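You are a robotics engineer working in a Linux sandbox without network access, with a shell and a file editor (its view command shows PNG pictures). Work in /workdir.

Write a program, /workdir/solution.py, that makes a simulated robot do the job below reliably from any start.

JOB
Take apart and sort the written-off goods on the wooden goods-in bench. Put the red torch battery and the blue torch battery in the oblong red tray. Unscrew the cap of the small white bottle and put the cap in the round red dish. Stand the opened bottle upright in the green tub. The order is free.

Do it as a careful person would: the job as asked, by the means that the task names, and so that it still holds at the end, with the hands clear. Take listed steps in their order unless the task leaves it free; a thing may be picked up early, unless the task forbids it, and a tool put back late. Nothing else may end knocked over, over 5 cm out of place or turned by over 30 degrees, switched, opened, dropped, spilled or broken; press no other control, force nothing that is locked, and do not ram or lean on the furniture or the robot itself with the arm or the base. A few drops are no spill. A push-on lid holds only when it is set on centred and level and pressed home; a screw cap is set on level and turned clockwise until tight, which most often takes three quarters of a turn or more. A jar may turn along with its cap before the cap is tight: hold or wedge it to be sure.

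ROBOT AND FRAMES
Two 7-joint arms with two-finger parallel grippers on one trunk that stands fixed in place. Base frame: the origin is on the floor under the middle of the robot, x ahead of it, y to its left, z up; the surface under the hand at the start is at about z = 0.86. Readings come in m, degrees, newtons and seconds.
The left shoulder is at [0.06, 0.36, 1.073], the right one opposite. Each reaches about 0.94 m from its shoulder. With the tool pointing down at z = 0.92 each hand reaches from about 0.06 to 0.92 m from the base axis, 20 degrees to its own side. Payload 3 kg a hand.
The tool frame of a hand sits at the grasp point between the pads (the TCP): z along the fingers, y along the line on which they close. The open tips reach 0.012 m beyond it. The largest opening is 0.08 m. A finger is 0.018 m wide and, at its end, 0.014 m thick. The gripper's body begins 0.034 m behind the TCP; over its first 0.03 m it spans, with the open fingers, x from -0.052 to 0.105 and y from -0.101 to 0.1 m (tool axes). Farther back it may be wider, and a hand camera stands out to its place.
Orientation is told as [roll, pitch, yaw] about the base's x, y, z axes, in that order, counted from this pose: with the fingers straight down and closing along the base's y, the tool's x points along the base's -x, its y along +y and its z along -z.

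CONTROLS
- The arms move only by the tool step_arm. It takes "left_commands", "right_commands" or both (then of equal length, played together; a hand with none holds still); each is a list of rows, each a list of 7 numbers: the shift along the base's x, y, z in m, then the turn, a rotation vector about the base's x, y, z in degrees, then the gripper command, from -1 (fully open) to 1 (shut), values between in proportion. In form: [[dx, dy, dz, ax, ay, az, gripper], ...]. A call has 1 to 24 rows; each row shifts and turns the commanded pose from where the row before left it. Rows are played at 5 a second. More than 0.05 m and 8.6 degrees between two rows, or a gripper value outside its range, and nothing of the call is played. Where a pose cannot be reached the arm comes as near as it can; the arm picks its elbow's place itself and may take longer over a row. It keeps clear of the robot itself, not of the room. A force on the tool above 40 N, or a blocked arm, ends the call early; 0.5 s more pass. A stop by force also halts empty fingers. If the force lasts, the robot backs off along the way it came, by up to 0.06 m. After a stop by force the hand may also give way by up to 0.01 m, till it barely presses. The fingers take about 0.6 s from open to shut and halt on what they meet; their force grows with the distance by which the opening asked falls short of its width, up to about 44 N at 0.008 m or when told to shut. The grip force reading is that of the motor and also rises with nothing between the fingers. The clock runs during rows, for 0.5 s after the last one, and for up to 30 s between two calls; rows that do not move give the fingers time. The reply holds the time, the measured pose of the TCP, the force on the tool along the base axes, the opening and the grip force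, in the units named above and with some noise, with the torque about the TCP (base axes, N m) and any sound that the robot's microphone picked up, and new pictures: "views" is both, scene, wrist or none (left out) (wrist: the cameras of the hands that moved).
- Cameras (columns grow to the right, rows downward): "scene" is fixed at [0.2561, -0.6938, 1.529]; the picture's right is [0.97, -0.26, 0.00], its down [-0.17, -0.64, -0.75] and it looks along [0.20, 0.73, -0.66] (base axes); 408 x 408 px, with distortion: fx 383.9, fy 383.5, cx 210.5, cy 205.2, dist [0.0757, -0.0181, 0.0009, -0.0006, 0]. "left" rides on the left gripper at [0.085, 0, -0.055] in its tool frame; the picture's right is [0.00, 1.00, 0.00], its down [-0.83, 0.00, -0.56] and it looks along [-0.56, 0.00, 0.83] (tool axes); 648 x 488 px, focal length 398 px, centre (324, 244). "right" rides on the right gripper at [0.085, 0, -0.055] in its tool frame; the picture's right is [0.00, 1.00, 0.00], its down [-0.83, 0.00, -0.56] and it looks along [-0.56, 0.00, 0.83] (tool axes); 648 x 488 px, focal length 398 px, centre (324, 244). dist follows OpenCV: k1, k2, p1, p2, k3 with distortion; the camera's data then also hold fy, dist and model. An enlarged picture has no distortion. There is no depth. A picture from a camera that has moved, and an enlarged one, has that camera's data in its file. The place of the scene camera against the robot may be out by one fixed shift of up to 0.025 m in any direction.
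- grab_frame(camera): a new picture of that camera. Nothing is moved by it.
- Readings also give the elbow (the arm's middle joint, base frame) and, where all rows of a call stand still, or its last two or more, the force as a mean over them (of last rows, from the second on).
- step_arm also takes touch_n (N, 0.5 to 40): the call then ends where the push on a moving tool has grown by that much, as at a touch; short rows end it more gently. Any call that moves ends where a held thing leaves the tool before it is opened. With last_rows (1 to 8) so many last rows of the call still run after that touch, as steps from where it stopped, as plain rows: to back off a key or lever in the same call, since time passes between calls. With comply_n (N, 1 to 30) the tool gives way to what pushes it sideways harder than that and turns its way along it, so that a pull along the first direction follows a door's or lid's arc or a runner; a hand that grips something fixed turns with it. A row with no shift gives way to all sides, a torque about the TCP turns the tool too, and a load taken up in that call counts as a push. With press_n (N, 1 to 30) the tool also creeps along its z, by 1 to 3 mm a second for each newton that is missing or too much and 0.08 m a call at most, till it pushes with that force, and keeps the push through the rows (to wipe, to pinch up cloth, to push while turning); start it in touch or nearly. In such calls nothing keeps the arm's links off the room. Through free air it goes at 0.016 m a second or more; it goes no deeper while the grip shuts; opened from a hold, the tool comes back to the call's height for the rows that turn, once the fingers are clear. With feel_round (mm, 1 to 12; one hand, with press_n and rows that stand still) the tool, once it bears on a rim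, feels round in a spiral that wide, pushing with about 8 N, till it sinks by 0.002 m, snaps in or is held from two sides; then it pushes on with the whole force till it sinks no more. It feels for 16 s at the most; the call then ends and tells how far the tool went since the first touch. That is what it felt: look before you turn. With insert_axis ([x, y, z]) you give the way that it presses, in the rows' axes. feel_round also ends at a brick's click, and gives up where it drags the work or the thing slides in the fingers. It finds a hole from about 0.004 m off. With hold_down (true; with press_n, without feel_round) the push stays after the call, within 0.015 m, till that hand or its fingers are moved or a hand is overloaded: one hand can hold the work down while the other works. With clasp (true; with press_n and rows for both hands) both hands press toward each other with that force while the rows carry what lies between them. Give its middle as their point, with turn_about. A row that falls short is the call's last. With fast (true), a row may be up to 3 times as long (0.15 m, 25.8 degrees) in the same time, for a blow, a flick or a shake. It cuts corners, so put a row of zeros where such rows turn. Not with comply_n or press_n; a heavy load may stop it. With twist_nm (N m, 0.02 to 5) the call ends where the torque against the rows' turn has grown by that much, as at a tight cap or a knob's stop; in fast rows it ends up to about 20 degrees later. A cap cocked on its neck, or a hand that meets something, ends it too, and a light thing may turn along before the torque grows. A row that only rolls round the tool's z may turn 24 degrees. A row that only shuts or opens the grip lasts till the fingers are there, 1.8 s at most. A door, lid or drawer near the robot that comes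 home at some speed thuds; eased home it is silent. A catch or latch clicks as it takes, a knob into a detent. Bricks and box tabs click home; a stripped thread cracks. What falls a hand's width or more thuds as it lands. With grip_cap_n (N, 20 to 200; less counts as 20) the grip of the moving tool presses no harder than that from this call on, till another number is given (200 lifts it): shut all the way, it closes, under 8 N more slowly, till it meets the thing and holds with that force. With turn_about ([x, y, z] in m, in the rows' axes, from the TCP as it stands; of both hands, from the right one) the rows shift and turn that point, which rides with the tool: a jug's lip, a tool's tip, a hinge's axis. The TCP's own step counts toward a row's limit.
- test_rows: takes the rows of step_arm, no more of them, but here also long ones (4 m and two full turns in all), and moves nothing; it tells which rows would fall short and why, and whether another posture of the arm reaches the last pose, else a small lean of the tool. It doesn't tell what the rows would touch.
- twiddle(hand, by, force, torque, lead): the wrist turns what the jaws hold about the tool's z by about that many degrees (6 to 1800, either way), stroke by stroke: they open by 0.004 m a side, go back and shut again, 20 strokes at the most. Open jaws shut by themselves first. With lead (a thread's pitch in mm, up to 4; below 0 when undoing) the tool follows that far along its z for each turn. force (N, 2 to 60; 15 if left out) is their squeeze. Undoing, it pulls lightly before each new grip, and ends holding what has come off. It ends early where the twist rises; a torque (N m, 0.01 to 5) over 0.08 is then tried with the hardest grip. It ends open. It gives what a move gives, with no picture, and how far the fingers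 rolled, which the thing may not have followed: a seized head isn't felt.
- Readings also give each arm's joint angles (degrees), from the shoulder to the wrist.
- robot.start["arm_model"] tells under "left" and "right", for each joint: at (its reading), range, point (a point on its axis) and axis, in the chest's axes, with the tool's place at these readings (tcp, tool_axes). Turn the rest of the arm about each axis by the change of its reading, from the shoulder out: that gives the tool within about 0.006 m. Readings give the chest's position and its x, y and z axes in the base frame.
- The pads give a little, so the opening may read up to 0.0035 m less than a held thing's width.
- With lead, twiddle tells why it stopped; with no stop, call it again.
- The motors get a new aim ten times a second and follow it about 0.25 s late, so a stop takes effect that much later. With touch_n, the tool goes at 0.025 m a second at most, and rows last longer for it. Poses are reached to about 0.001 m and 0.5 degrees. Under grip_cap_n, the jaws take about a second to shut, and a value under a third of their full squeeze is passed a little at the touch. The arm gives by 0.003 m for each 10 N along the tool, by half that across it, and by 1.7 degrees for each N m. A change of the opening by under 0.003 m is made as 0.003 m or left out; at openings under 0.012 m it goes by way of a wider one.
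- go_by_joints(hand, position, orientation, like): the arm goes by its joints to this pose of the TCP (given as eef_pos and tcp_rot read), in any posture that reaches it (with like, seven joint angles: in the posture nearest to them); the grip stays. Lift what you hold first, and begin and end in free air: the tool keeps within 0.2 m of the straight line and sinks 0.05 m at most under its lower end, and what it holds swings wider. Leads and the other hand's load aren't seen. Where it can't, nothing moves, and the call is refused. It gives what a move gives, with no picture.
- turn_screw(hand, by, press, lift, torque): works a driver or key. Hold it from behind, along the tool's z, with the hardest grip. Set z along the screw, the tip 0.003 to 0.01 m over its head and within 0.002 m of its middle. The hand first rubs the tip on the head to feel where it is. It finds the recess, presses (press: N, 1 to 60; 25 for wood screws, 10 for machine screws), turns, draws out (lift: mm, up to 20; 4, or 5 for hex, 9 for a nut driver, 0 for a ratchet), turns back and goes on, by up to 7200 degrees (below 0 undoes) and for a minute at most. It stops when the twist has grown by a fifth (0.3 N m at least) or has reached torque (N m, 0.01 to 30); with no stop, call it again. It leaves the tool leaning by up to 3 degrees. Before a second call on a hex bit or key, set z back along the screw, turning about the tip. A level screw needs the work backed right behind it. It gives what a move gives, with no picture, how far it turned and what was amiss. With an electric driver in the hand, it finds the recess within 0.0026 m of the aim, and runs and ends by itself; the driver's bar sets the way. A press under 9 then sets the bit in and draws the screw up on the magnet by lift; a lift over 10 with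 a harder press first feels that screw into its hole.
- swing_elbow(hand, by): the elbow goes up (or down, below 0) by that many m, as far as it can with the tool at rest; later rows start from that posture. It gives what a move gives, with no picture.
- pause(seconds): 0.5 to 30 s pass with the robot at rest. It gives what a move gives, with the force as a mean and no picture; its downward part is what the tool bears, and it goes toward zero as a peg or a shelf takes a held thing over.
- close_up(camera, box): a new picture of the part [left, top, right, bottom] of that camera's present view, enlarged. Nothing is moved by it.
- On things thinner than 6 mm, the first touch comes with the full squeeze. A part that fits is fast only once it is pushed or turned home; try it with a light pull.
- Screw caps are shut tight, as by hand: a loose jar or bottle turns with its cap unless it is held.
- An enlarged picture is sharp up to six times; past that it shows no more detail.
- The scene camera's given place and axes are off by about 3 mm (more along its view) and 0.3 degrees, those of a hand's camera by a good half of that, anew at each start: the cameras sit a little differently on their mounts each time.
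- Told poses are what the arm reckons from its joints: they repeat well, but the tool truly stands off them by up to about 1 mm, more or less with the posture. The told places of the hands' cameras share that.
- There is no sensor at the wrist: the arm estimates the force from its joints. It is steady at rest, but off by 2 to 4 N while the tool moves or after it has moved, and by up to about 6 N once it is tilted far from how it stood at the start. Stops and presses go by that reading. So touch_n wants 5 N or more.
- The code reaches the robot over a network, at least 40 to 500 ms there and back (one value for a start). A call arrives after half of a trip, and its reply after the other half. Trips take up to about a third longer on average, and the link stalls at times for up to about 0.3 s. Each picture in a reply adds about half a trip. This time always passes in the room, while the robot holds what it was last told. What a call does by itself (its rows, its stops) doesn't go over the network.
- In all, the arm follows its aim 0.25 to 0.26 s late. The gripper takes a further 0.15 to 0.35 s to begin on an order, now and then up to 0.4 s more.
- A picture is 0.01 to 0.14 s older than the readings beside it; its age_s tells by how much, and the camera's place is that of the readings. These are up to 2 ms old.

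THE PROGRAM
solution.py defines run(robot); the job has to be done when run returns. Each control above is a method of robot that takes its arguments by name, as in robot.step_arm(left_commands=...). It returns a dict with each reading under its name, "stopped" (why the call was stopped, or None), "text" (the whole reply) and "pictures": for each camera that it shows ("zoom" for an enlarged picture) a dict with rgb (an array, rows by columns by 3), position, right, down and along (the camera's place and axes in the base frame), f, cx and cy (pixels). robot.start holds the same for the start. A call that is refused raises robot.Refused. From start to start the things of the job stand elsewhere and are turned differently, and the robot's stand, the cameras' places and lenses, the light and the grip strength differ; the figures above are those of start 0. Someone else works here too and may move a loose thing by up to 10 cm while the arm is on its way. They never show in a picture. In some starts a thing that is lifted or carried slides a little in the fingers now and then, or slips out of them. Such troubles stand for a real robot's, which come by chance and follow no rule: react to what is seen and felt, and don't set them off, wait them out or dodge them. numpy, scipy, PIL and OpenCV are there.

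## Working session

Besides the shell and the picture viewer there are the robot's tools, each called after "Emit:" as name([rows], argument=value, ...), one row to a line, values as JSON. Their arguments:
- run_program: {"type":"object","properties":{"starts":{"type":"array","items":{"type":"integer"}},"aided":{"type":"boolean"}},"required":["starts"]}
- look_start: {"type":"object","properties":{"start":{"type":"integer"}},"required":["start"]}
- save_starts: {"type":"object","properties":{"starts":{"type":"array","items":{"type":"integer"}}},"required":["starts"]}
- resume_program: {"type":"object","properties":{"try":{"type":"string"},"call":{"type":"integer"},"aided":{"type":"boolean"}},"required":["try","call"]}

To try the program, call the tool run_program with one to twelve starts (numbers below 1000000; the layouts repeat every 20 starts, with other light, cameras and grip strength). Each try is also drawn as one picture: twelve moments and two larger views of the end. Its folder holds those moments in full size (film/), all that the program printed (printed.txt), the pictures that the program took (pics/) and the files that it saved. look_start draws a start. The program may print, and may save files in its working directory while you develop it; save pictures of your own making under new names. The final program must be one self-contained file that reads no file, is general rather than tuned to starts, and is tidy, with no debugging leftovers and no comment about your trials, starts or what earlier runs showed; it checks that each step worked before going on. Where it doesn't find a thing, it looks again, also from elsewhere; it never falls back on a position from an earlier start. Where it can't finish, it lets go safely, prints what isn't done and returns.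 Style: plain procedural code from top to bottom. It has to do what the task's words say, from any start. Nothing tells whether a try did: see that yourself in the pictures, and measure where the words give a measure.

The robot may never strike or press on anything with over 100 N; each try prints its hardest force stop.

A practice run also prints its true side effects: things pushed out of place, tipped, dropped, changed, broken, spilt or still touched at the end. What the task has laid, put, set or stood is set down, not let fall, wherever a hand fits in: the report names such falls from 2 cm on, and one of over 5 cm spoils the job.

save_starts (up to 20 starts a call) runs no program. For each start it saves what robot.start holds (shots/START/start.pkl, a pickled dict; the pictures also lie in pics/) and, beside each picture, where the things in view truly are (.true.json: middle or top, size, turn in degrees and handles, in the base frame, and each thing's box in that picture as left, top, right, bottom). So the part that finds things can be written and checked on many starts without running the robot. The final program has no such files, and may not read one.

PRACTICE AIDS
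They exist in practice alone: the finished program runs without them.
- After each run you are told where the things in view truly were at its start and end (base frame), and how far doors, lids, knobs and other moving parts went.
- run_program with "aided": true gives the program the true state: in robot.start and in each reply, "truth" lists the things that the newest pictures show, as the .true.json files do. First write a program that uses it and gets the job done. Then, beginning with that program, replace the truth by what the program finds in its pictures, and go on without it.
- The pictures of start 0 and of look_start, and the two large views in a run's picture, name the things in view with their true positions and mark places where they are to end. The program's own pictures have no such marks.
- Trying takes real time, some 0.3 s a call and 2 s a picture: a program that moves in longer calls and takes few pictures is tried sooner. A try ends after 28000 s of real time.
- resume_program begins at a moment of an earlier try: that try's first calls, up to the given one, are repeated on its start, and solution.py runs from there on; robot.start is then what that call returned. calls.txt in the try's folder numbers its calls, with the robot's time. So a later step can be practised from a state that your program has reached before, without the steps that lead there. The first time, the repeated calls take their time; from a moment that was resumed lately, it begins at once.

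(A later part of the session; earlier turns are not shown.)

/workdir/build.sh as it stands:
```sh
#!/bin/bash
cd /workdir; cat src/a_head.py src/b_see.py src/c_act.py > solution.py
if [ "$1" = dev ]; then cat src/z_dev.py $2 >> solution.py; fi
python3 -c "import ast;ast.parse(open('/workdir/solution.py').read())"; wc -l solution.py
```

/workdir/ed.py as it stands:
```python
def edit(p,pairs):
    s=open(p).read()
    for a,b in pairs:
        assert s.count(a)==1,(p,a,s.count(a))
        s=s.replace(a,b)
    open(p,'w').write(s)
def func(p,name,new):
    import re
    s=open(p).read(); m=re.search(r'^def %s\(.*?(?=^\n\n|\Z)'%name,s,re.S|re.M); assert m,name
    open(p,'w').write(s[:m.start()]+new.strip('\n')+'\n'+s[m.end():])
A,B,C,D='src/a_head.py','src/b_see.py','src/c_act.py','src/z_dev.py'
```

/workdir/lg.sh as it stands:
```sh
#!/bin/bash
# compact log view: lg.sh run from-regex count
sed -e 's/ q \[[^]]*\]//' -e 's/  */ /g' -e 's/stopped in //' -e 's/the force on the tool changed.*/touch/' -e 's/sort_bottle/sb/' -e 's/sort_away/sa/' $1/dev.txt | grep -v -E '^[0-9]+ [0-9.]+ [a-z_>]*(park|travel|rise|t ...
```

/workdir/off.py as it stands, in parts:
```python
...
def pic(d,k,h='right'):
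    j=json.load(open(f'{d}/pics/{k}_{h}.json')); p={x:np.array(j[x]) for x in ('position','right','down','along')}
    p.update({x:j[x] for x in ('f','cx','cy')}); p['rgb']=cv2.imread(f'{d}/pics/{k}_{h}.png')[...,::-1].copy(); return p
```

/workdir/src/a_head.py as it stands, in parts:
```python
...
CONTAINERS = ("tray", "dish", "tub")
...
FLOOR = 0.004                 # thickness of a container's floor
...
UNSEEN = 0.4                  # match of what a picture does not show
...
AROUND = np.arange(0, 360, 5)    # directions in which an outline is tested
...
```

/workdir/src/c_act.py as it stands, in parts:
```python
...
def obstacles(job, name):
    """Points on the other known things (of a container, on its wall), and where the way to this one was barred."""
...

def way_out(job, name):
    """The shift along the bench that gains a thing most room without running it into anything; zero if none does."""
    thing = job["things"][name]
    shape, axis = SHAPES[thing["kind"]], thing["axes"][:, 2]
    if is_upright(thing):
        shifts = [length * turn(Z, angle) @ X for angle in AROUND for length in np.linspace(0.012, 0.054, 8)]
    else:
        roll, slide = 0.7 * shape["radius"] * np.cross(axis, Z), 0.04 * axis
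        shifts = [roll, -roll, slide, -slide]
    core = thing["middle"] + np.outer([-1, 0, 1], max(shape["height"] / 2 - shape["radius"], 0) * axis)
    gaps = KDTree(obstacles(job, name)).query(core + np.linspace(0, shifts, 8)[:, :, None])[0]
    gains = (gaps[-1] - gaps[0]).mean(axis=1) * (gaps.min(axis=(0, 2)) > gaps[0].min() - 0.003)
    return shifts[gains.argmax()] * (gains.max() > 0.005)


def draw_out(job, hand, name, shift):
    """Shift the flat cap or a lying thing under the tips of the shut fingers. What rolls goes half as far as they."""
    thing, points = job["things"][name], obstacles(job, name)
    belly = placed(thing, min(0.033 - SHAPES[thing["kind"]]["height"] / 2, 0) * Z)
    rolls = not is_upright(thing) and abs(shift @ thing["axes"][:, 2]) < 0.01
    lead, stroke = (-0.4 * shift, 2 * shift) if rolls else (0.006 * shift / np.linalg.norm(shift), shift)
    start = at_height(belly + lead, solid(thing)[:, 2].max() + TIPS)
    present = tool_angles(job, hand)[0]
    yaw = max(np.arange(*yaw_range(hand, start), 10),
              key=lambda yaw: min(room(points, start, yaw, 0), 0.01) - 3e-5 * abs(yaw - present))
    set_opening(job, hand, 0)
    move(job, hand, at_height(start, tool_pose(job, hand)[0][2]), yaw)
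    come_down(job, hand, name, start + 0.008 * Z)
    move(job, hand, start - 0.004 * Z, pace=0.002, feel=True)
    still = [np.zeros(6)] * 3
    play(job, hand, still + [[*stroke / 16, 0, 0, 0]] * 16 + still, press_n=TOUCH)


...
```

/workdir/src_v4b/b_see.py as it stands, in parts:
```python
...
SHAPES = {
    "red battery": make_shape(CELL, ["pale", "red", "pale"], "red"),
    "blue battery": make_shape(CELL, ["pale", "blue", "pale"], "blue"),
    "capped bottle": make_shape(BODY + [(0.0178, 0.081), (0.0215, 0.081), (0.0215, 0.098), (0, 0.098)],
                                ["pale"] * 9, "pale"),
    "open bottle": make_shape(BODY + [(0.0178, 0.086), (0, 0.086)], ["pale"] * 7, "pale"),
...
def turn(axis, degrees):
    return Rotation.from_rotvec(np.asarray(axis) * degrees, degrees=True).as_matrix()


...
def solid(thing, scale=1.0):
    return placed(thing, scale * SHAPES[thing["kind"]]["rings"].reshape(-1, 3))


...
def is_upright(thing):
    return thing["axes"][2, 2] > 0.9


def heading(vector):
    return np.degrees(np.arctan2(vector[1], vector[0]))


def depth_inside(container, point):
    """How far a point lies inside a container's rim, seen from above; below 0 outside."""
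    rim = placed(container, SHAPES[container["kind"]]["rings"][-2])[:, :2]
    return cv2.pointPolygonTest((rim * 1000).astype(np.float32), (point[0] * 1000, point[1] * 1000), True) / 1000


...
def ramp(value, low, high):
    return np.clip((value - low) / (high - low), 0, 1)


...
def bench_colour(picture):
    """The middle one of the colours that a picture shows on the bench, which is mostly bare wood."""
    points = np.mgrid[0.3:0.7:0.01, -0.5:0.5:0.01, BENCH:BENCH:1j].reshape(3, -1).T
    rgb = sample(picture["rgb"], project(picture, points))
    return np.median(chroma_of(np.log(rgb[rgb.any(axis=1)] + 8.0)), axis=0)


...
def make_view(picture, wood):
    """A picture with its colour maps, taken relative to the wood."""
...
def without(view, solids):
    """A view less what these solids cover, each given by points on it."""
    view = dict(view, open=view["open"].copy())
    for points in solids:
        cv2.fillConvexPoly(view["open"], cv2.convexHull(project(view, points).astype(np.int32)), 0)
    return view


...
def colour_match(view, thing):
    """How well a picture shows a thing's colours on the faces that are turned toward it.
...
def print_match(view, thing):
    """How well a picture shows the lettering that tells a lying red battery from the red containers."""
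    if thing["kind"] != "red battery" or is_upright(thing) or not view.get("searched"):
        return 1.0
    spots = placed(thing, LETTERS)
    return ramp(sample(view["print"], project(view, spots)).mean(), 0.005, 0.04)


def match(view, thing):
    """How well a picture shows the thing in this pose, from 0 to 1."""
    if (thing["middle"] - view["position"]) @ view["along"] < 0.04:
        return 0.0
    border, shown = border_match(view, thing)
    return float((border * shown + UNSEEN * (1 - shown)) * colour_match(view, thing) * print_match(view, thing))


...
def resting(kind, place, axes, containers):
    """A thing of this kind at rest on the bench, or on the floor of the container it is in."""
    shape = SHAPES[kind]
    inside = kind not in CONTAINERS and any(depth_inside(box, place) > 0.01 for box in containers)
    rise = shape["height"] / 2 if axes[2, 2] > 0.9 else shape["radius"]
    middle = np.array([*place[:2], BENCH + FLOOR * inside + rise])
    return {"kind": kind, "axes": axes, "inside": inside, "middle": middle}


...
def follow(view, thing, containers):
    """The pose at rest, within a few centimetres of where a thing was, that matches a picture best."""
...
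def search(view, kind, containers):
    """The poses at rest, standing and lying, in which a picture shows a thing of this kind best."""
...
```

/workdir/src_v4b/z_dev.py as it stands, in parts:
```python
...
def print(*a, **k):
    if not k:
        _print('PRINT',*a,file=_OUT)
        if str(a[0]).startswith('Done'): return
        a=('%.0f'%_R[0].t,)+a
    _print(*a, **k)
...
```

```bash
cd /workdir && ./lg.sh runs/036_start8 "did not get to" 110
```

```text
PRINT Mishap: the left hand did not get to [0.399 0.288 0.935].
140 308.0 sa>put>travel L [0.4006, 0.288, 0.9425] yaw 0 F [0.3, -1.1, 0.2] w 0.0329 g 24.7 STOP row 8 (left hand): the arm was blocked; the commanded 
INJECT ('red battery', 'at', -0.03, 0.04, 0.035, 0, 55) left
142 311.9 sa>put L [0.4006, 0.2879, 0.9425] yaw 0 F [0.3, -1.2, 1.6] w 0.08 g 0.1 
143 317.0 sa>put L [0.4006, 0.2879, 0.9425] yaw 0 F [0.2, -1.1, 1.6] w 0.0 g 31.2 
PRINT Mishap: the red battery slipped out of the left hand.
 note red battery [0.4255 0.284 0.8804] L0 0.6 err [ 1 -4 -1] tilt 90
 note red battery [0.422 0.296 0.8804] L126 0.67 err [-3 8 -1] tilt 90
 note red battery -
 note red battery -
 note red battery -
 note red battery -
 note red battery -
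 note red battery -
 note red battery -
 track red battery [0.428 0.2935 0.8804] L126 0.54 err [ 3 6 -1] tilt 90 off 6.5
183 388.4 fetch>pick>aim L [0.4291, 0.2933, 1.07] yaw -53 F [-1.1, 0.2, 0.0] w 0.0564 g 0.1 
184 394.1 fetch>pick>come_down L [0.4286, 0.2932, 0.9552] yaw -53 F [-0.6, -0.7, 1.4] w 0.042 g 0.1 
185 395.6 fetch>pick>come_down L [0.429, 0.2931, 0.9403] yaw -53 F [1.2, -0.3, 2.1] w 0.042 g 0.0 
 track red battery [0.428 0.295 0.8804] L126 0.49 err [ 3 7 -1] tilt 90 off 1.5
188 398.7 fetch>pick>aim L [0.4279, 0.2958, 0.9403] yaw -54 F [-0.1, 0.0, 0.3] w 0.042 g 0.0 
189 400.9 fetch>pick>come_down L [0.4284, 0.2945, 0.9175] yaw -54 F [0.7, -0.5, 1.7] w 0.042 g 0.3 STOP row 7 (left hand): touch
PRINT Mishap: the red battery could not be reached without touching something.
 note red battery [0.4245 0.2845 0.8804] L0 0.61 err [ 0 -3 -1] tilt 90
 note red battery [0.423 0.2955 0.8804] L124 0.67 err [-2 8 -1] tilt 90
 note red battery -
 note red battery -
 note red battery -
 note red battery -
 note red battery -
 note red battery -
 note red battery -
 track red battery [0.416 0.2955 0.8804] L123 0.55 err [-9 8 -1] tilt 90 off 7.0
230 478.8 fetch>pick>aim L [0.4155, 0.2953, 1.0696] yaw -57 F [1.1, 0.5, 0.8] w 0.055 g 0.0 
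231 484.4 fetch>pick>come_down L [0.416, 0.2952, 0.9497] yaw -57 F [0.7, -1.0, 1.5] w 0.042 g 0.1 
232 485.8 fetch>pick>come_down L [0.4154, 0.2952, 0.9394] yaw -57 F [-0.4, 0.3, 1.6] w 0.042 g 0.1 
 track red battery [0.416 0.299 0.8804] L127 0.52 err [-9 11 -1] tilt 90 off 3.5
235 488.8 fetch>pick>aim L [0.4162, 0.2991, 0.9398] yaw -52 F [-0.4, -1.6, 0.3] w 0.042 g 0.0 
236 491.1 fetch>pick>come_down L [0.4157, 0.2989, 0.9176] yaw -52 F [-1.1, 0.4, 4.0] w 0.042 g 0.0 STOP row 7 (left hand): touch
PRINT Mishap: the red battery could not be reached without touching something.
 note red battery -
 note red battery [0.425 0.296 0.8804] L122 0.67 err [-1 8 -1] tilt 90
 note red battery -
 note red battery -
 note red battery -
 note red battery -
 note red battery -
 note red battery -
 note red battery -
 track red battery [0.425 0.292 0.8804] L130 0.55 err [-1 4 -1] tilt 90 off 4.0
277 564.4 fetch>pick>aim L [0.4254, 0.2926, 1.0707] yaw -49 F [-0.8, 0.4, 0.6] w 0.0651 g 0.0 
278 570.1 fetch>pick>come_down L [0.4248, 0.2917, 0.9556] yaw -49 F [0.2, -0.7, 1.5] w 0.0421 g 0.0 
279 571.6 fetch>pick>come_down L [0.4246, 0.2922, 0.9412] yaw -49 F [-0.1, -0.4, 1.8] w 0.0421 g 0.2 
 track red battery [0.425 0.292 0.8804] L130 0.5 err [-1 4 -1] tilt 90 off 0.0
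282 574.6 fetch>pick>aim L [0.4257, 0.292, 0.9414] yaw -49 F [-1.1, -0.2, 0.9] w 0.0421 g 0.1 
283 576.9 fetch>pick>come_down L [0.4244, 0.2922, 0.9175] yaw -49 F [0.1, 0.7, 2.1] w 0.0421 g 0.4 STOP row 7 (left hand): touch
PRINT Mishap: the red battery could not be reached without touching something.
 note red battery [0.4225 0.292 0.8804] L119 0.59 err [-2 4 -1] tilt 90
 note red battery [0.422 0.296 0.8804] L121 0.65 err [-3 8 -1] tilt 90
 note red battery -
 note red battery -
 note red battery -
 note red battery -
 note red battery -
 note red battery -
 note red battery -
 track red battery [0.429 0.296 0.8804] L121 0.53 err [ 4 8 -1] tilt 90 off 7.0
324 649.4 fetch>pick>aim L [0.4294, 0.2964, 1.0695] yaw -58 F [-2.4, 0.5, -0.5] w 0.0551 g 0.1 
325 655.1 fetch>pick>come_down L [0.4297, 0.2961, 0.9501] yaw -58 F [-0.9, -0.5, 1.3] w 0.0421 g 0.0 
326 656.4 fetch>pick>come_down L [0.4287, 0.2961, 0.9399] yaw -58 F [-1.0, -0.4, 0.2] w 0.0421 g 0.0 
 track red battery [0.422 0.303 0.8804] L121 0.5 err [-3 15 -1] tilt 90 off 9.9
329 659.4 fetch>pick>aim L [0.4226, 0.3024, 0.9398] yaw -58 F [0.7, -1.2, -0.8] w 0.0421 g 0.1 
330 662.3 fetch>pick>draw_out L [0.4226, 0.3024, 0.9397] yaw -58 F [0.8, -1.3, -0.9] w 0.0007 g 0.1 
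331 664.1 fetch>pick>draw_out L [0.4181, 0.3089, 0.9403] yaw -89 F [0.0, -1.3, -0.9] w 0.0007 g 0.0 
332 666.0 pick>draw_out>come_down L [0.4186, 0.3071, 0.9166] yaw -89 F [-1.0, 0.0, 2.2] w 0.0007 g 0.1 
333 668.1 fetch>pick>draw_out L [0.4189, 0.3083, 0.9042] yaw -89 F [-0.9, 0.6, 1.9] w 0.0007 g 0.0 
334 673.4 fetch>pick>draw_out L [0.3992, 0.3415, 0.9] yaw -89 F [2.3, -3.4, 7.8] w 0.0009 g 0.8 
PRINT Mishap: the red battery had to be drawn out of a tight place.
 note red battery [0.4135 0.323 0.8764] L50 0.68 err [ 6 7 -4] tilt 90
 note red battery -
 note red battery -
 note red battery -
 note red battery -
 note red battery [0.4105 0.322 0.8764] L39 0.7 err [ 3 6 -4] tilt 90
 note red battery -
 note red battery -
 note red battery -
 track red battery [0.4015 0.329 0.8764] L39 0.58 err [-6 13 -4] tilt 90 off 11.4
374 752.6 fetch>pick>aim L [0.4015, 0.3285, 1.0708] yaw -140 F [0.3, -0.8, 0.2] w 0.0522 g 0.0 
375 758.3 fetch>pick>come_down L [0.4015, 0.3282, 0.9558] yaw -140 F [-0.4, 0.1, 1.2] w 0.0428 g 0.0 
376 759.8 fetch>pick>come_down L [0.4017, 0.3284, 0.9409] yaw -140 F [0.4, -0.8, 2.0] w 0.0428 g 0.1 
 track red battery [0.4005 0.326 0.8764] L37 0.62 err [-7 10 -4] tilt 90 off 3.2
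379 762.9 fetch>pick>aim L [0.4007, 0.3267, 0.9412] yaw -142 F [0.3, -0.2, 0.7] w 0.0428 g 0.1 
380 764.4 fetch>pick>come_down L [0.4007, 0.3263, 0.9354] yaw -142 F [-0.6, -0.5, 0.8] w 0.0429 g 0.1 STOP row 3 (left hand): touch
PRINT Mishap: the red battery could not be reached without touching something.
 note red battery [0.4185 0.324 0.8764] L57 0.68 err [11 9 -4] tilt 90
 note red battery -
 note red battery -
 note red battery -
 note red battery -
 note red battery -
 note red battery -
 note red battery -
 note red battery -
 track red battery [0.4175 0.322 0.8764] L57 0.58 err [10 7 -4] tilt 90 off 2.2
421 842.5 fetch>pick>aim L [0.4174, 0.3224, 1.0702] yaw -123 F [-0.2, 0.8, 0.6] w 0.0548 g 0.1 
422 848.3 fetch>pick>come_down L [0.418, 0.3224, 0.9552] yaw -123 F [-0.1, 0.1, 2.5] w 0.0418 g 0.0 
423 849.7 fetch>pick>come_down L [0.4172, 0.3223, 0.9407] yaw -123 F [-1.3, -0.2, 1.5] w 0.0418 g 0.0 
 track red battery [0.4235 0.3285 0.8764] L57 0.55 err [16 14 -4] tilt 90 off 8.8
426 852.7 fetch>pick>aim L [0.424, 0.3285, 0.9405] yaw -122 F [-1.4, 0.1, 0.1] w 0.0418 g 0.0 
```

View /workdir/runs/036_start8/film.png

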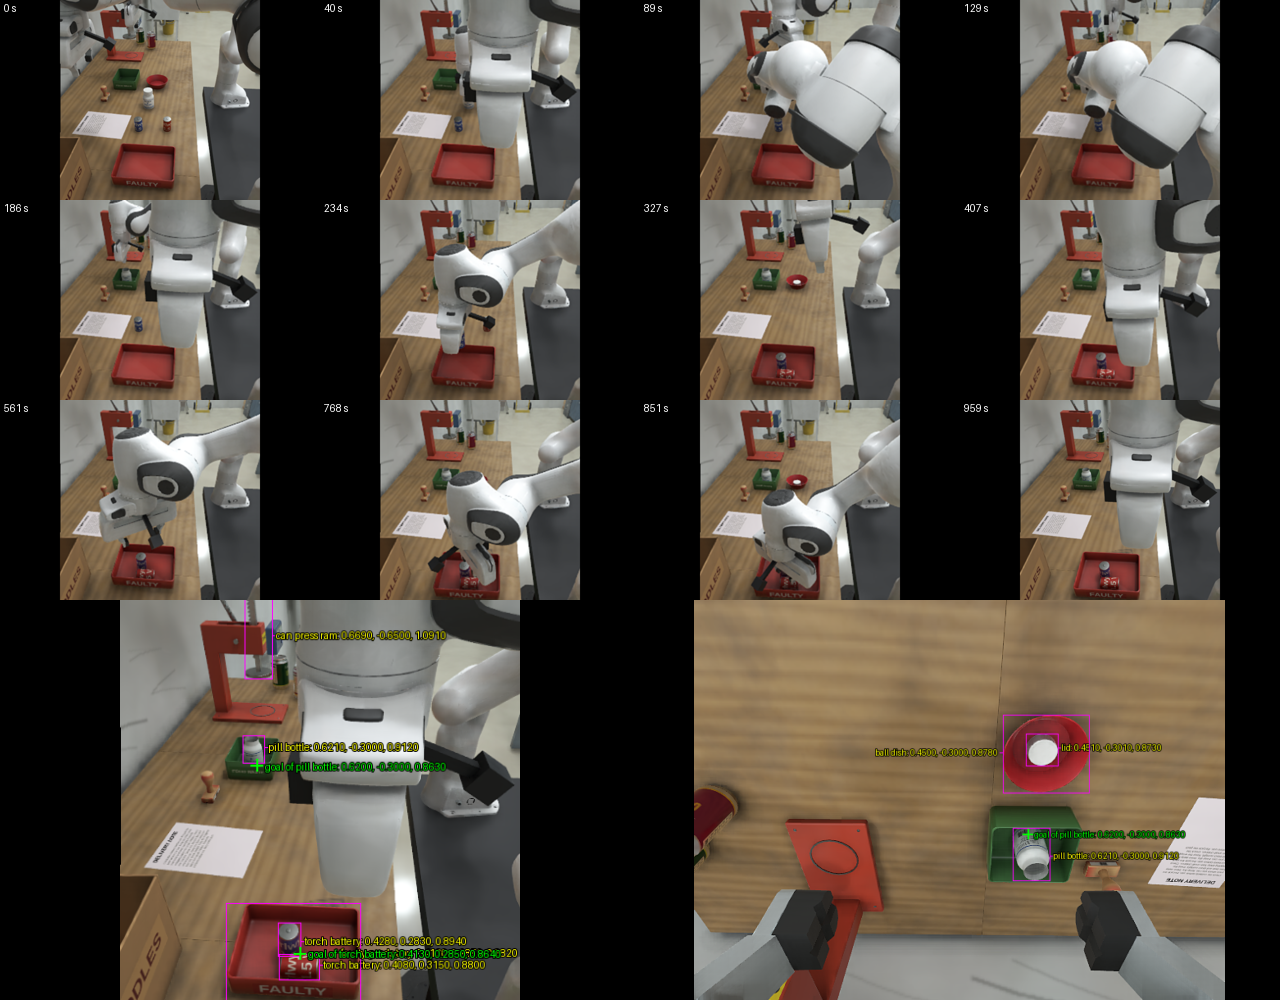

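```bash
cd /workdir && ls runs/036_start8/pics | grep png | tr '\n' ' ' | cut -c1-900; echo; cat off.py; cat ov.py | head -40; echo; grep -h -B3 "slipped out" runs/03[0-4]_start*/dev.txt | grep -v INJECT | grep -E "left the tool" | sed -e 's/ q \[[^]]*\]//' | awk '{print $3,$5,$6,$7}' | head -40
```

```text
000_left.png 000_right.png 000_scene.png 005_left.png 010_right.png 014_right.png 019_right.png 024_right.png 050_right.png 055_right.png 069_right.png 072_right.png 089_right.png 093_right.png 106_right.png 111_left.png 117_left.png 121_left.png 128_left.png 133_left.png 147_left.png 150_left.png 156_left.png 160_left.png 178_left.png 182_left.png 186_right.png 190_left.png 195_right.png 199_left.png 203_right.png 208_left.png 212_right.png 217_left.png 222_left.png 230_left.png 233_left.png 237_right.png 242_left.png 246_right.png 250_left.png 255_right.png 259_left.png 263_right.png 268_left.png 273_left.png 280_left.png 284_left.png 288_right.png 292_left.png 296_right.png 301_left.png 305_right.png 309_left.png 313_right.png 318_left.png 323_left.png 330_left.png 333_left.png 338_right.png 342_left.png 346_right.png 350_left.png 355_right.png 359_left.png 363_right.png 367_left.png 

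import json,numpy as np,cv2
exec(open('src/a_head.py').read()+open('src/b_see.py').read()+open('src/c_act.py').read())
def pic(d,k,h='right'):
    j=json.load(open(f'{d}/pics/{k}_{h}.json')); p={x:np.array(j[x]) for x in ('position','right','down','along')}
    p.update({x:j[x] for x in ('f','cx','cy')}); p['rgb']=cv2.imread(f'{d}/pics/{k}_{h}.png')[...,::-1].copy(); return p
import pickle, numpy as np, cv2, sys
def project(pic,P):
    d=np.asarray(P)-pic['position']; z=d@pic['along']
    return np.stack([pic['cx']+pic['f']*(d@pic['right'])/z,pic['cy']+pic['f']*(d@pic['down'])/z],-1)
A=np.linspace(0,2*np.pi,40)
def ring(r,h): return np.stack([r*np.cos(A),r*np.sin(A),0*A+h],1)
def rect(a,b,h,r=0.012):
    t=np.linspace(0.01,2*np.pi-0.01,40); return np.stack([np.sign(np.cos(t))*(a-r)+r*np.cos(t),np.sign(np.sin(t))*(b-r)+r*np.sin(t),0*t+h],1)
M={'torch battery':(0.0305,[ring(.0165,0),ring(.0165,.0595)]),
'pill bottle':(0.048,[ring(.023,0),ring(.026,.005),ring(.026,.066),ring(.018,.078),ring(.018,.096)]),
'lid':(0.009,[ring(.022,0),ring(.022,.018)]),
'ball dish':(0.018,[ring(.04,0),ring(.0595,.036)]),
'food waste tub':(0.03,[rect(.058,.066,0),rect(.0625,.07,.06)]),
'faulty goods tray':(0.0225,[rect(.094,.064,0),rect(.1,.07,.045)])}
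L=pickle.load(open('runs/004_start12/log.pkl','rb'))
ims=[]
want=[('hover b0',1),('over tray',1),('hover pill bottle',1),('over dish',1),('clear',2),('over open',1),('over tub',0),('clear',4),('survey',2)]
for tag,k in want:
    r=[r for t,r in L if t==tag][k]; pic=list(r['pictures'].values())[0]; im=pic['rgb'].copy()
    for t in r['truth']:
        if t['name'] in M and 'centre' in t:
            h,rs=M[t['name']]
            for q in rs: cv2.polylines(im,[(project(pic,q+t['centre']-[0,0,h])*16).astype(np.int32)],True,(0,255,255),1,cv2.LINE_AA,4)
    ims.append(im)
W=np.vstack([np.hstack(ims[i:i+3]) for i in (0,3,6)])
cv2.imwrite('v/m.png',cv2.resize(W,None,fx=.85,fy=.85,interpolation=cv2.INTER_AREA)[...,::-1])
```

```bash
cd /workdir && cat > /tmp/m.py <<'EOF'
import sys; sys.path.insert(0,'/workdir')
from off import *
d='runs/036_start8'
ims=[cv2.resize(pic(d,k,'left')['rgb'],None,fx=.9,fy=.9) for k in ('147','150','178','182')]
cv2.imwrite('v/m.png',np.vstack([np.hstack(ims[:2]),np.hstack(ims[2:])])[...,::-1])
EOF
python3 /tmp/m.py; for f in runs/0[12]*_start*/dev.txt runs/03[0-4]_start*/dev.txt; do [ -f $f ] && sed -e 's/ q \[[^]]*\]//' $f | awk -v f=$f '/INJECT/{inj=NR} /^[0-9]+ [0-9.]+ /{last=$3" z="$7} /slipped out/{ if (!(inj && NR-inj<5)) print $4,$5, last}'; done | sed 's/ slipped//' | sed -E 's/z=([01]\.[0-9]{2})[0-9]*\]/z=\1/' | sort | uniq -c | sort -k1,1nr | head -40; ls runs/034_start3147
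```

```text
      1 blue battery fetch>pick>rise z=0.98
      1 blue battery fetch>pick>rise z=1.00
      1 blue battery fetch>pick>rise z=1.01
      1 blue battery put>look_into>travel z=1.01
      1 bottle fetch>pick>rise z=1.00
      1 bottle fetch>pick>rise z=1.02
      1 bottle fetch>pick>rise z=1.03
      1 bottle put>look_into>travel z=1.10
      1 cap put>look_into>travel z=1.15
      1 red battery fetch>pick>rise z=0.95
      1 red battery fetch>pick>rise z=0.96
      1 red battery fetch>pick>rise z=0.99
      1 red battery fetch>pick>rise z=1.00
      1 red battery fetch>pick>rise z=1.01
calls.txt
film
film.png
pics
printed.txt
solution.py
```

View /workdir/v/m.png

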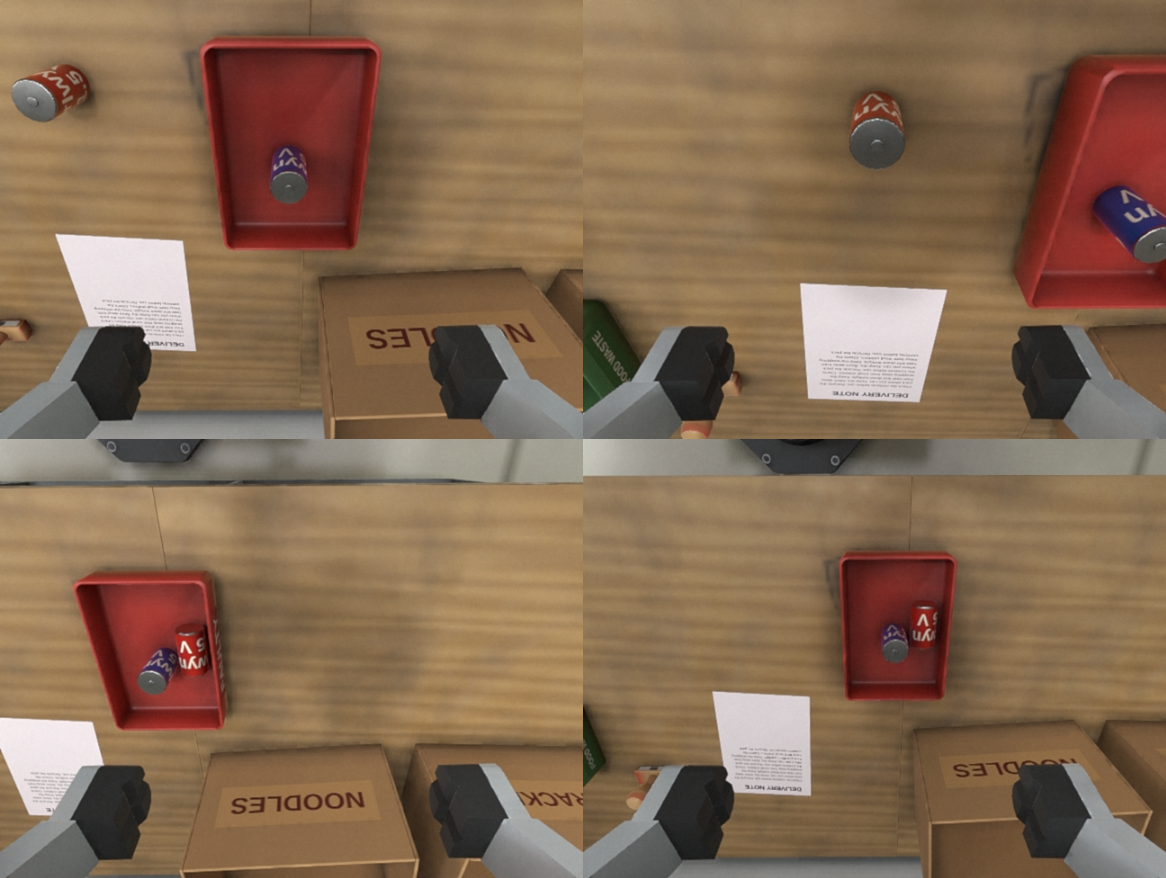

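```bash
cd /workdir && ./lg.sh runs/036_start2 "could not be reached" 200 | grep -v -E "battery|tray" | cut -c1-135 | grep -v -E "let_go|lower" | head -120
```

```text
PRINT Mishap: the bottle could not be reached without touching something.
 note bottle [ 0.671 -0.1795 0.886 ] L19 0.84 err [ 3 0 -5] tilt 82
 track bottle [ 0.6725 -0.181 0.886 ] L19 0.79 err [ 4 -1 -5] tilt 82 off 2.1
92 199.2 fetch>pick>aim R [0.6549, -0.1873, 1.0705] yaw 20 F [0.5, -2.1, 0.8] w 0.0601 g 0.0 
93 204.7 fetch>pick>come_down R [0.655, -0.1877, 0.9527] yaw 20 F [0.5, -1.8, -1.0] w 0.0601 g 0.0 
94 205.8 fetch>pick>come_down R [0.6554, -0.1874, 0.9424] yaw 20 F [0.3, -1.3, -1.2] w 0.0601 g 0.1 
 track bottle [ 0.6855 -0.175 0.886 ] L18 0.64 err [17 5 -5] tilt 82 off 14.3
97 208.5 fetch>pick>aim R [0.6894, -0.174, 0.9432] yaw 18 F [0.8, -2.1, -1.4] w 0.0741 g 0.0 
98 212.0 fetch>pick>come_down R [0.6915, -0.174, 0.8913] yaw 18 F [-0.6, -2.1, -1.1] w 0.0741 g 0.0 STOP row 12 (right hand): touch
102 217.6 fetch>pick>close_on R [0.6907, -0.1737, 0.8914] yaw 18 F [0.3, -1.3, -1.2] w 0.0491 g 24.2 
 track bottle [ 0.4466 -0.0961 0.886 ] L1 0.9 err [2 1 1] tilt 91 off 18.5
117 254.8 fetch>pick>aim L [0.428, -0.0959, 1.0697] yaw 1 F [2.3, 0.0, 1.2] w 0.0757 g 0.0 
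118 260.3 fetch>pick>come_down L [0.4281, -0.0961, 0.952] yaw 1 F [-0.3, 0.0, -0.2] w 0.0757 g 0.0 
119 261.4 fetch>pick>come_down L [0.4278, -0.0957, 0.9417] yaw 1 F [0.4, 0.2, -0.7] w 0.0757 g 0.1 
 track bottle [ 0.4466 -0.0961 0.886 ] L0 0.87 err [2 1 1] tilt 91 off 0.0
122 264.0 fetch>pick>aim L [0.4278, -0.0968, 0.9424] yaw 0 F [1.1, 0.3, -1.0] w 0.0757 g 0.0 
123 266.9 fetch>pick>come_down L [0.4275, -0.0954, 0.888] yaw 0 F [0.4, -0.6, 0.3] w 0.0757 g 0.2 
126 271.0 fetch>pick>close_on L [0.4275, -0.0953, 0.8882] yaw 0 F [0.1, -0.1, 0.4] w 0.0484 g 24.2 
129 276.6 sb>turn_level>travel L [0.4318, -0.0663, 1.0251] yaw -9 F [1.6, -0.6, 1.1] w 0.0351 g 0.0 ## heard: thud STOP row 3 (left han
PRINT Mishap: the bottle slipped out of the left hand.
 note bottle [ 0.326 -0.165 0.886] L177 0.87 err [-3 -2 0] tilt 90
139 298.3 fetch>pick>aim L [0.4885, 0.06, 1.0711] yaw 0 F [0.6, -0.2, 1.0] w 0.0597 g 0.1 
140 303.9 fetch>pick>come_down L [0.489, 0.0596, 0.9531] yaw 0 F [-0.3, 1.3, 0.3] w 0.0597 g 0.0 
141 304.8 fetch>pick>come_down L [0.4894, 0.0597, 0.9483] yaw 0 F [1.2, 1.0, 0.8] w 0.0597 g 0.0 
144 307.3 fetch>pick>aim L [0.4896, 0.0605, 0.9483] yaw 0 F [1.2, 0.8, 0.3] w 0.0597 g 0.0 
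145 310.0 fetch>pick>come_down L [0.4895, 0.0618, 0.9006] yaw 0 F [0.5, -1.4, 0.8] w 0.0597 g 0.1 
148 313.9 fetch>pick>close_on L [0.4897, 0.0619, 0.9004] yaw 0 F [0.3, -1.7, 0.5] w 0.0328 g 25.6 
154 326.1 sa>put>put L [0.4448, 0.2495, 1.021] yaw 0 F [0.8, 2.0, -1.8] w 0.0328 g 26.1 
155 327.6 sa>put>put L [0.4446, 0.25, 0.9795] yaw 0 F [0.5, 1.3, -0.6] w 0.0328 g 26.0 
173 357.5 fetch>pick>aim L [0.371, 0.0509, 1.0699] yaw 0 F [0.2, 1.1, 0.5] w 0.0597 g 0.0 
174 363.1 fetch>pick>come_down L [0.3703, 0.0509, 0.9522] yaw 0 F [-0.2, -0.1, 1.7] w 0.0597 g 0.1 
175 364.0 fetch>pick>come_down L [0.3707, 0.0508, 0.9477] yaw 0 F [-0.5, -0.4, 1.3] w 0.0597 g 0.0 
178 366.6 fetch>pick>aim L [0.3708, 0.051, 0.9474] yaw 0 F [-0.2, -0.5, 0.3] w 0.0597 g 0.0 
179 369.3 fetch>pick>come_down L [0.3703, 0.05, 0.9005] yaw 0 F [1.0, 1.2, 0.3] w 0.0597 g 0.1 
182 373.2 fetch>pick>close_on L [0.3703, 0.05, 0.9006] yaw 0 F [1.0, 1.3, 0.4] w 0.0328 g 25.8 
188 383.9 sa>put>put L [0.3851, 0.252, 1.021] yaw 0 F [-2.1, 0.9, -2.2] w 0.0328 g 26.1 
189 385.6 sa>put>put L [0.3853, 0.2516, 0.9794] yaw 0 F [0.2, 0.8, -0.2] w 0.0328 g 25.8 
 track bottle [ 0.3295 -0.163 0.886 ] L177 0.79 err [1 0 0] tilt 90 off 4.0
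208 419.0 fetch>pick>aim L [0.3485, -0.1641, 1.0691] yaw 178 F [-0.2, 0.1, 0.9] w 0.076 g 0.0 
209 424.5 fetch>pick>come_down L [0.3486, -0.1644, 0.9518] yaw 178 F [0.6, 1.1, 0.3] w 0.076 g 0.0 
210 425.6 fetch>pick>come_down L [0.3491, -0.1642, 0.9421] yaw 178 F [0.8, 1.5, 1.1] w 0.076 g 0.0 
 track bottle [ 0.328 -0.163 0.886] L178 0.77 err [-1 0 0] tilt 90 off 1.5
213 428.1 fetch>pick>aim L [0.3471, -0.1642, 0.9421] yaw 178 F [1.0, 0.5, 0.3] w 0.076 g 0.2 
214 431.0 fetch>pick>come_down L [0.347, -0.1625, 0.8879] yaw 178 F [0.4, 1.0, 1.0] w 0.076 g 0.1 
217 434.9 fetch>pick>close_on L [0.3469, -0.1627, 0.888] yaw 178 F [0.2, 0.9, 0.9] w 0.0499 g 24.0 
220 444.3 sb>turn_level>travel L [0.4274, 0.0775, 1.1184] yaw -121 F [0.0, 0.1, -0.8] w 0.0437 g 0.0 ## heard: thud STOP row 24 (left h
PRINT Mishap: the bottle slipped out of the left hand.
 note bottle [0.539 0.156 0.886] L15 0.84 err [3 0 1] tilt 91
 track bottle [0.537 0.1565 0.886 ] L17 0.86 err [1 1 1] tilt 91 off 2.1
228 458.6 fetch>pick>aim L [0.5195, 0.1509, 1.0703] yaw 17 F [1.7, 1.6, 0.2] w 0.0601 g 0.0 
229 464.1 fetch>pick>come_down L [0.5193, 0.1508, 0.9536] yaw 17 F [1.8, 0.3, 0.2] w 0.0601 g 0.0 
230 465.2 fetch>pick>come_down L [0.5195, 0.151, 0.9433] yaw 17 F [0.7, 0.3, 1.1] w 0.0601 g 0.1 
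 track bottle [0.5375 0.1565 0.886 ] L17 0.83 err [1 1 1] tilt 91 off 0.5
233 467.7 fetch>pick>aim L [0.5194, 0.151, 0.9429] yaw 17 F [0.6, 1.0, 1.5] w 0.0601 g 0.1 
234 471.3 fetch>pick>draw_out L [0.5193, 0.151, 0.9429] yaw 17 F [0.5, 0.8, 1.8] w 0.0 g 3.8 
235 472.2 fetch>pick>draw_out L [0.5332, 0.155, 0.9435] yaw 17 F [0.0, -0.2, 0.4] w 0.0 g 4.0 
236 473.5 pick>draw_out>come_down L [0.534, 0.1553, 0.9313] yaw 17 F [-0.8, 0.4, -0.8] w 0.0 g 4.7 
237 475.8 fetch>pick>draw_out L [0.5338, 0.155, 0.9227] yaw 17 F [-0.8, 0.0, 2.3] w 0.0 g 4.1 STOP row 6 (left hand): touch
239 482.6 fetch>pick>draw_out L [0.5716, 0.1662, 0.9223] yaw 17 F [-0.6, -0.6, 6.8] w 0.0 g 4.4 
PRINT Mishap: the bottle had to be drawn out of a tight place.
 note bottle [0.5755 0.1675 0.886 ] L16 0.91 err [1 2 1] tilt 91
 track bottle [0.5755 0.167 0.886 ] L16 0.89 err [1 1 1] tilt 91 off 0.5
247 494.8 fetch>pick>aim L [0.5796, 0.1684, 1.0701] yaw 16 F [0.1, 0.8, 0.0] w 0.0757 g 0.0 
248 500.3 fetch>pick>come_down L [0.58, 0.1684, 0.952] yaw 16 F [-0.4, 0.2, -0.8] w 0.0757 g 0.2 
249 501.4 fetch>pick>come_down L [0.5801, 0.1687, 0.9426] yaw 16 F [-0.2, -0.5, 0.6] w 0.0757 g 0.1 
 track bottle [0.5755 0.167 0.886 ] L14 0.83 err [1 1 1] tilt 91 off 0.0
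252 503.9 fetch>pick>aim L [0.5684, 0.1657, 0.9424] yaw 15 F [-1.2, 0.3, -0.5] w 0.0757 g 0.2 
253 506.9 fetch>pick>come_down L [0.568, 0.165, 0.8887] yaw 15 F [0.5, 1.4, 0.6] w 0.0757 g 0.0 
256 511.0 fetch>pick>close_on L [0.5681, 0.165, 0.8888] yaw 15 F [0.2, 1.3, 0.4] w 0.0488 g 23.7 
261 527.3 sb L [0.47, -0.0992, 1.0546] yaw 24 F [1.0, 0.1, 0.9] w 0.0488 g 23.4 
 in holder bottle [ 0.47 -0.1069 1.0632] U 0.81 err [ 0 -2 1] tilt 1 axis [0. 0.01 1. ]
265 533.3 sb>take_top R [0.4694, -0.1059, 1.1408] yaw 0 F [-0.4, -0.5, 0.8] w 0.0702 g 0.1 
266 535.2 sb>take_top R [0.4712, -0.1071, 1.1116] yaw 0 F [0.7, -1.6, 0.1] w 0.0671 g 0.2 
267 537.9 sb>take_top>close_on R [0.4711, -0.1066, 1.1119] yaw 0 F [1.7, -0.1, -0.3] w 0.0367 g 22.9 
269 540.9 sb>release_body L [0.4699, -0.0991, 1.0546] yaw -15 F [1.8, -0.7, -0.4] w 0.0796 g 0.0 
270 544.2 sb>release_body>draw_back L [0.4703, -0.0389, 1.055] yaw -20 F [2.2, -1.5, 2.9] w 0.0796 g 0.0 
274 554.9 sb R [0.4707, -0.1076, 1.0326] yaw 0 F [0.4, -1.9, 0.5] w 0.0367 g 23.1 
 track tub [ 0.6175 -0.303 0.8895] U 0.75 err [-2 -3 -1] tilt 0 off 1.5
278 562.4 sb>put>put R [0.6183, -0.3028, 1.0313] yaw 0 F [-0.9, -0.6, 0.6] w 0.0367 g 23.2 
279 563.3 sb>put>put R [0.6171, -0.3029, 1.0311] yaw 0 F [-0.5, -0.6, 0.0] w 0.0367 g 22.7 
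 track tub [ 0.6175 -0.3025 0.8895] U 0.75 err [-2 -2 -1] tilt 0 off 0.5
 track tub [ 0.6175 -0.3025 0.8895] U 0.92 err [-2 -2 -1] tilt 0 off 0.0
 track bottle [ 0.616 -0.3036 0.907 ] U 0.82 err [ 0 -3 0] tilt 0 off 8.4
 track dish [ 0.447 -0.302 0.8775] U 0.92 err [-3 -2 -1] tilt 0 off 0.7
 track cap [ 0.4444 -0.3038 0.872 ] U 0.98 err [-3 -2 -1] tilt 0 off 0.0
 track tub [ 0.6175 -0.3025 0.8895] U 0.92 err [-2 -2 -1] tilt 0 off 0.0
 track bottle [ 0.6155 -0.3036 0.907 ] U 0.83 err [-1 -3 0] tilt 0 off 0.5
PRINT Done: the bottle into the tub.
PRINT Done: the cap into the dish.
```

View /workdir/runs/036_start2/film.png

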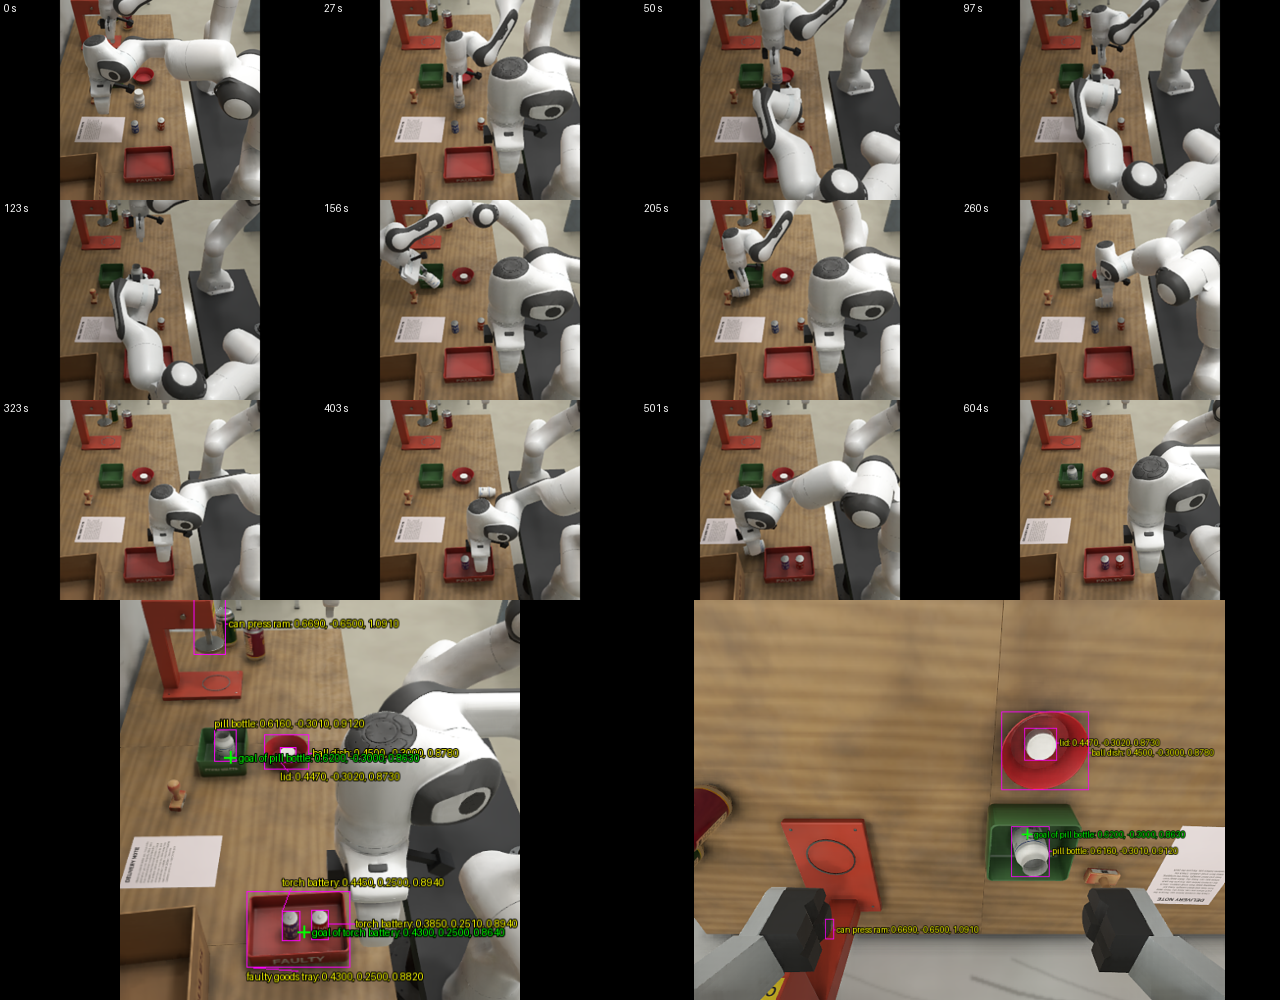

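```bash
cd /workdir && grep -n '"inside"\|inside' src/b_see.py src/c_act.py | grep -v "is_inside\|depth_inside" ; cat > /tmp/e.py <<'EOF'
from ed import *
func(C,'way_out','''def way_out(job, name):
    """The shift along the bench that gains a thing most room without running it into anything; zero if none does."""
    thing = job["things"][name]
    shape, axis = SHAPES[thing["kind"]], thing["axes"][:, 2]
    if is_upright(thing):
        shifts = [length * turn(Z, angle) @ X for angle in AROUND for length in np.linspace(0.012, 0.054, 8)]
    else:
        shifts = [side * 0.7 * shape["radius"] * np.cross(axis, Z) for side in (1, -1)]
    core = thing["middle"] + np.outer([-1, 0, 1], max(shape["height"] / 2 - shape["radius"], 0) * axis)
    gaps = KDTree(obstacles(job, name)).query(core + np.linspace(0, shifts, 8)[:, :, None])[0]
    gains = (gaps[-1] - gaps[0]).mean(axis=1) * (gaps.min(axis=(0, 2)) > gaps[0].min() - 0.003)
    return shifts[gains.argmax()] * (gains.max() > 0.003)
''')
edit(C,[('''    """Shift the flat cap or a lying thing under the tips of the shut fingers. What rolls goes half as far as they."""''',
'''    """Slide the flat cap, or roll a lying thing, under the shut fingertips. What rolls goes half as far as they do."""'''),
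('''    rolls = not is_upright(thing) and abs(shift @ thing["axes"][:, 2]) < 0.01
    lead, stroke = (-0.4 * shift, 2 * shift) if rolls else (0.006 * shift / np.linalg.norm(shift), shift)
''','''    lead, stroke = (0.006 * shift / np.linalg.norm(shift), shift) if is_upright(thing) else (-0.4 * shift, 2 * shift)
''')])
edit(B,[('''def match(view, thing):''','''def wall_match(thing):
    """How well a lying thing keeps within the walls of the container that it is in."""
    if not thing.get("inside") or is_upright(thing):
        return 1.0
    shape, axis = SHAPES[thing["kind"]], thing["axes"][:, 2]
    along, across = shape["height"] / 2 * axis, 0.8 * shape["radius"] * np.cross(axis, Z)
    corners = thing["middle"] + [along + across, along - across, across - along, -along - across]
    return 0.75 + 0.25 * ramp(min(depth_inside(thing["inside"], corner) for corner in corners), -0.008, 0)


def match(view, thing):'''),
('''    return float((border * shown + UNSEEN * (1 - shown)) * colour_match(view, thing) * print_match(view, thing))''',
'''    border = border * shown + UNSEEN * (1 - shown)
    return float(border * colour_match(view, thing) * print_match(view, thing) * wall_match(thing))'''),
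('''    inside = kind not in CONTAINERS and any(depth_inside(box, place) > 0.01 for box in containers)
''','''    inside = next((box for box in containers if kind not in CONTAINERS and depth_inside(box, place) > 0.01), None)
'''),
("BENCH + FLOOR * inside + rise","BENCH + FLOOR * bool(inside) + rise"),
])
EOF
PYTHONPATH=. python3 /tmp/e.py; cat > /tmp/m.py <<'EOF'
import sys,time; sys.path.insert(0,'/workdir')
from off import *
d='runs/036_start8'
wood=bench_colour(pic(d,'000','left'))
tray=resting('tray',np.array([.43,.25]),np.eye(3),[])
blue=resting('blue battery',np.array([.445,.25]),np.eye(3),[tray])
for k in ('178','182','190','199','230','233','280','284'):
    v=without(make_view(pic(d,k,'left'),wood),[solid(blue,1.1)]); t0=time.time()
    print(k,[(t['middle'].round(3).tolist(),'U' if is_upright(t) else round(heading(t['axes'][:,2])),round(t['score'],2)) for t in search(v,'red battery',[tray])],round(time.time()-t0,1))
for k in ('222','273','323'):
    v=make_view(pic(d,k,'left'),wood)
    t=follow(v,resting('red battery',np.array([.425,.284]),turn(Y,90),[tray]),[tray]); print(k,t['middle'].round(3),round(heading(t['axes'][:,2])),round(t['score'],2))
EOF
python3 /tmp/m.py
```

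```text
src/b_see.py:69:    """How far a point lies inside a container's rim, seen from above; below 0 outside."""
src/b_see.py:181:    if thing["kind"] == "cap" and thing.get("inside") and is_upright(thing):
src/b_see.py:287:    middle = np.array([*place[:2], BENCH + FLOOR * inside + rise])
src/b_see.py:288:    return {"kind": kind, "axes": axes, "inside": inside, "middle": middle}
178 [([0.413, 0.284, 0.893], 'U', 0.53), ([0.426, 0.285, 0.88], 0, 0.59)] 0.4
182 [([0.415, 0.285, 0.893], 'U', 0.29), ([0.423, 0.292, 0.88], 1, 0.64)] 0.4
190 [([0.442, -0.28, 0.889], 'U', 0.62), ([0.424, 0.284, 0.88], 130, 0.61)] 0.4
199 [([0.417, 0.286, 0.893], 'U', 0.47), ([0.425, 0.284, 0.88], 148, 0.59)] 0.4
230 [([0.415, 0.285, 0.893], 'U', 0.46), ([0.425, 0.288, 0.88], -1, 0.6)] 0.4
233 [([0.416, 0.284, 0.893], 'U', 0.29), ([0.422, 0.292, 0.88], 1, 0.65)] 0.4
280 [([0.414, 0.286, 0.893], 'U', 0.48), ([0.426, 0.288, 0.88], 0, 0.58)] 0.4
284 [([0.423, 0.283, 0.893], 'U', 0.28), ([0.424, 0.287, 0.88], 7, 0.66)] 0.4
222 [0.426 0.286 0.88 ] 0 0.65
273 [0.426 0.284 0.88 ] -1 0.64
323 [0.427 0.285 0.88 ] -2 0.64
```

```bash
cd /workdir && awk 'length>120' src/[abc]*.py; cat > t_s.py <<'EOF'
_SCEN={8:('red battery','at',-0.03,0.04,0.035,0,55),1:('red battery','at',-0.05,-0.02,0.1,0,20),4:('blue battery','at',0.0,-0.1,0.11,0,20),
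9:('bottle','at',0.0,0.02,0.08,0,20),10:('cap','at',0.03,0.05,0.2,0,0),11:('bottle','at',-0.07,0.07,0.09,0,15),6:('cap','at',0.02,0.07,0.15,0,10),13:('red battery','at',-0.03,-0.06,0.12,0,0)}
EOF
cat t_base.py t_s.py > /tmp/t.py; ./build.sh dev /tmp/t.py
```

```text
1264 solution.py
```

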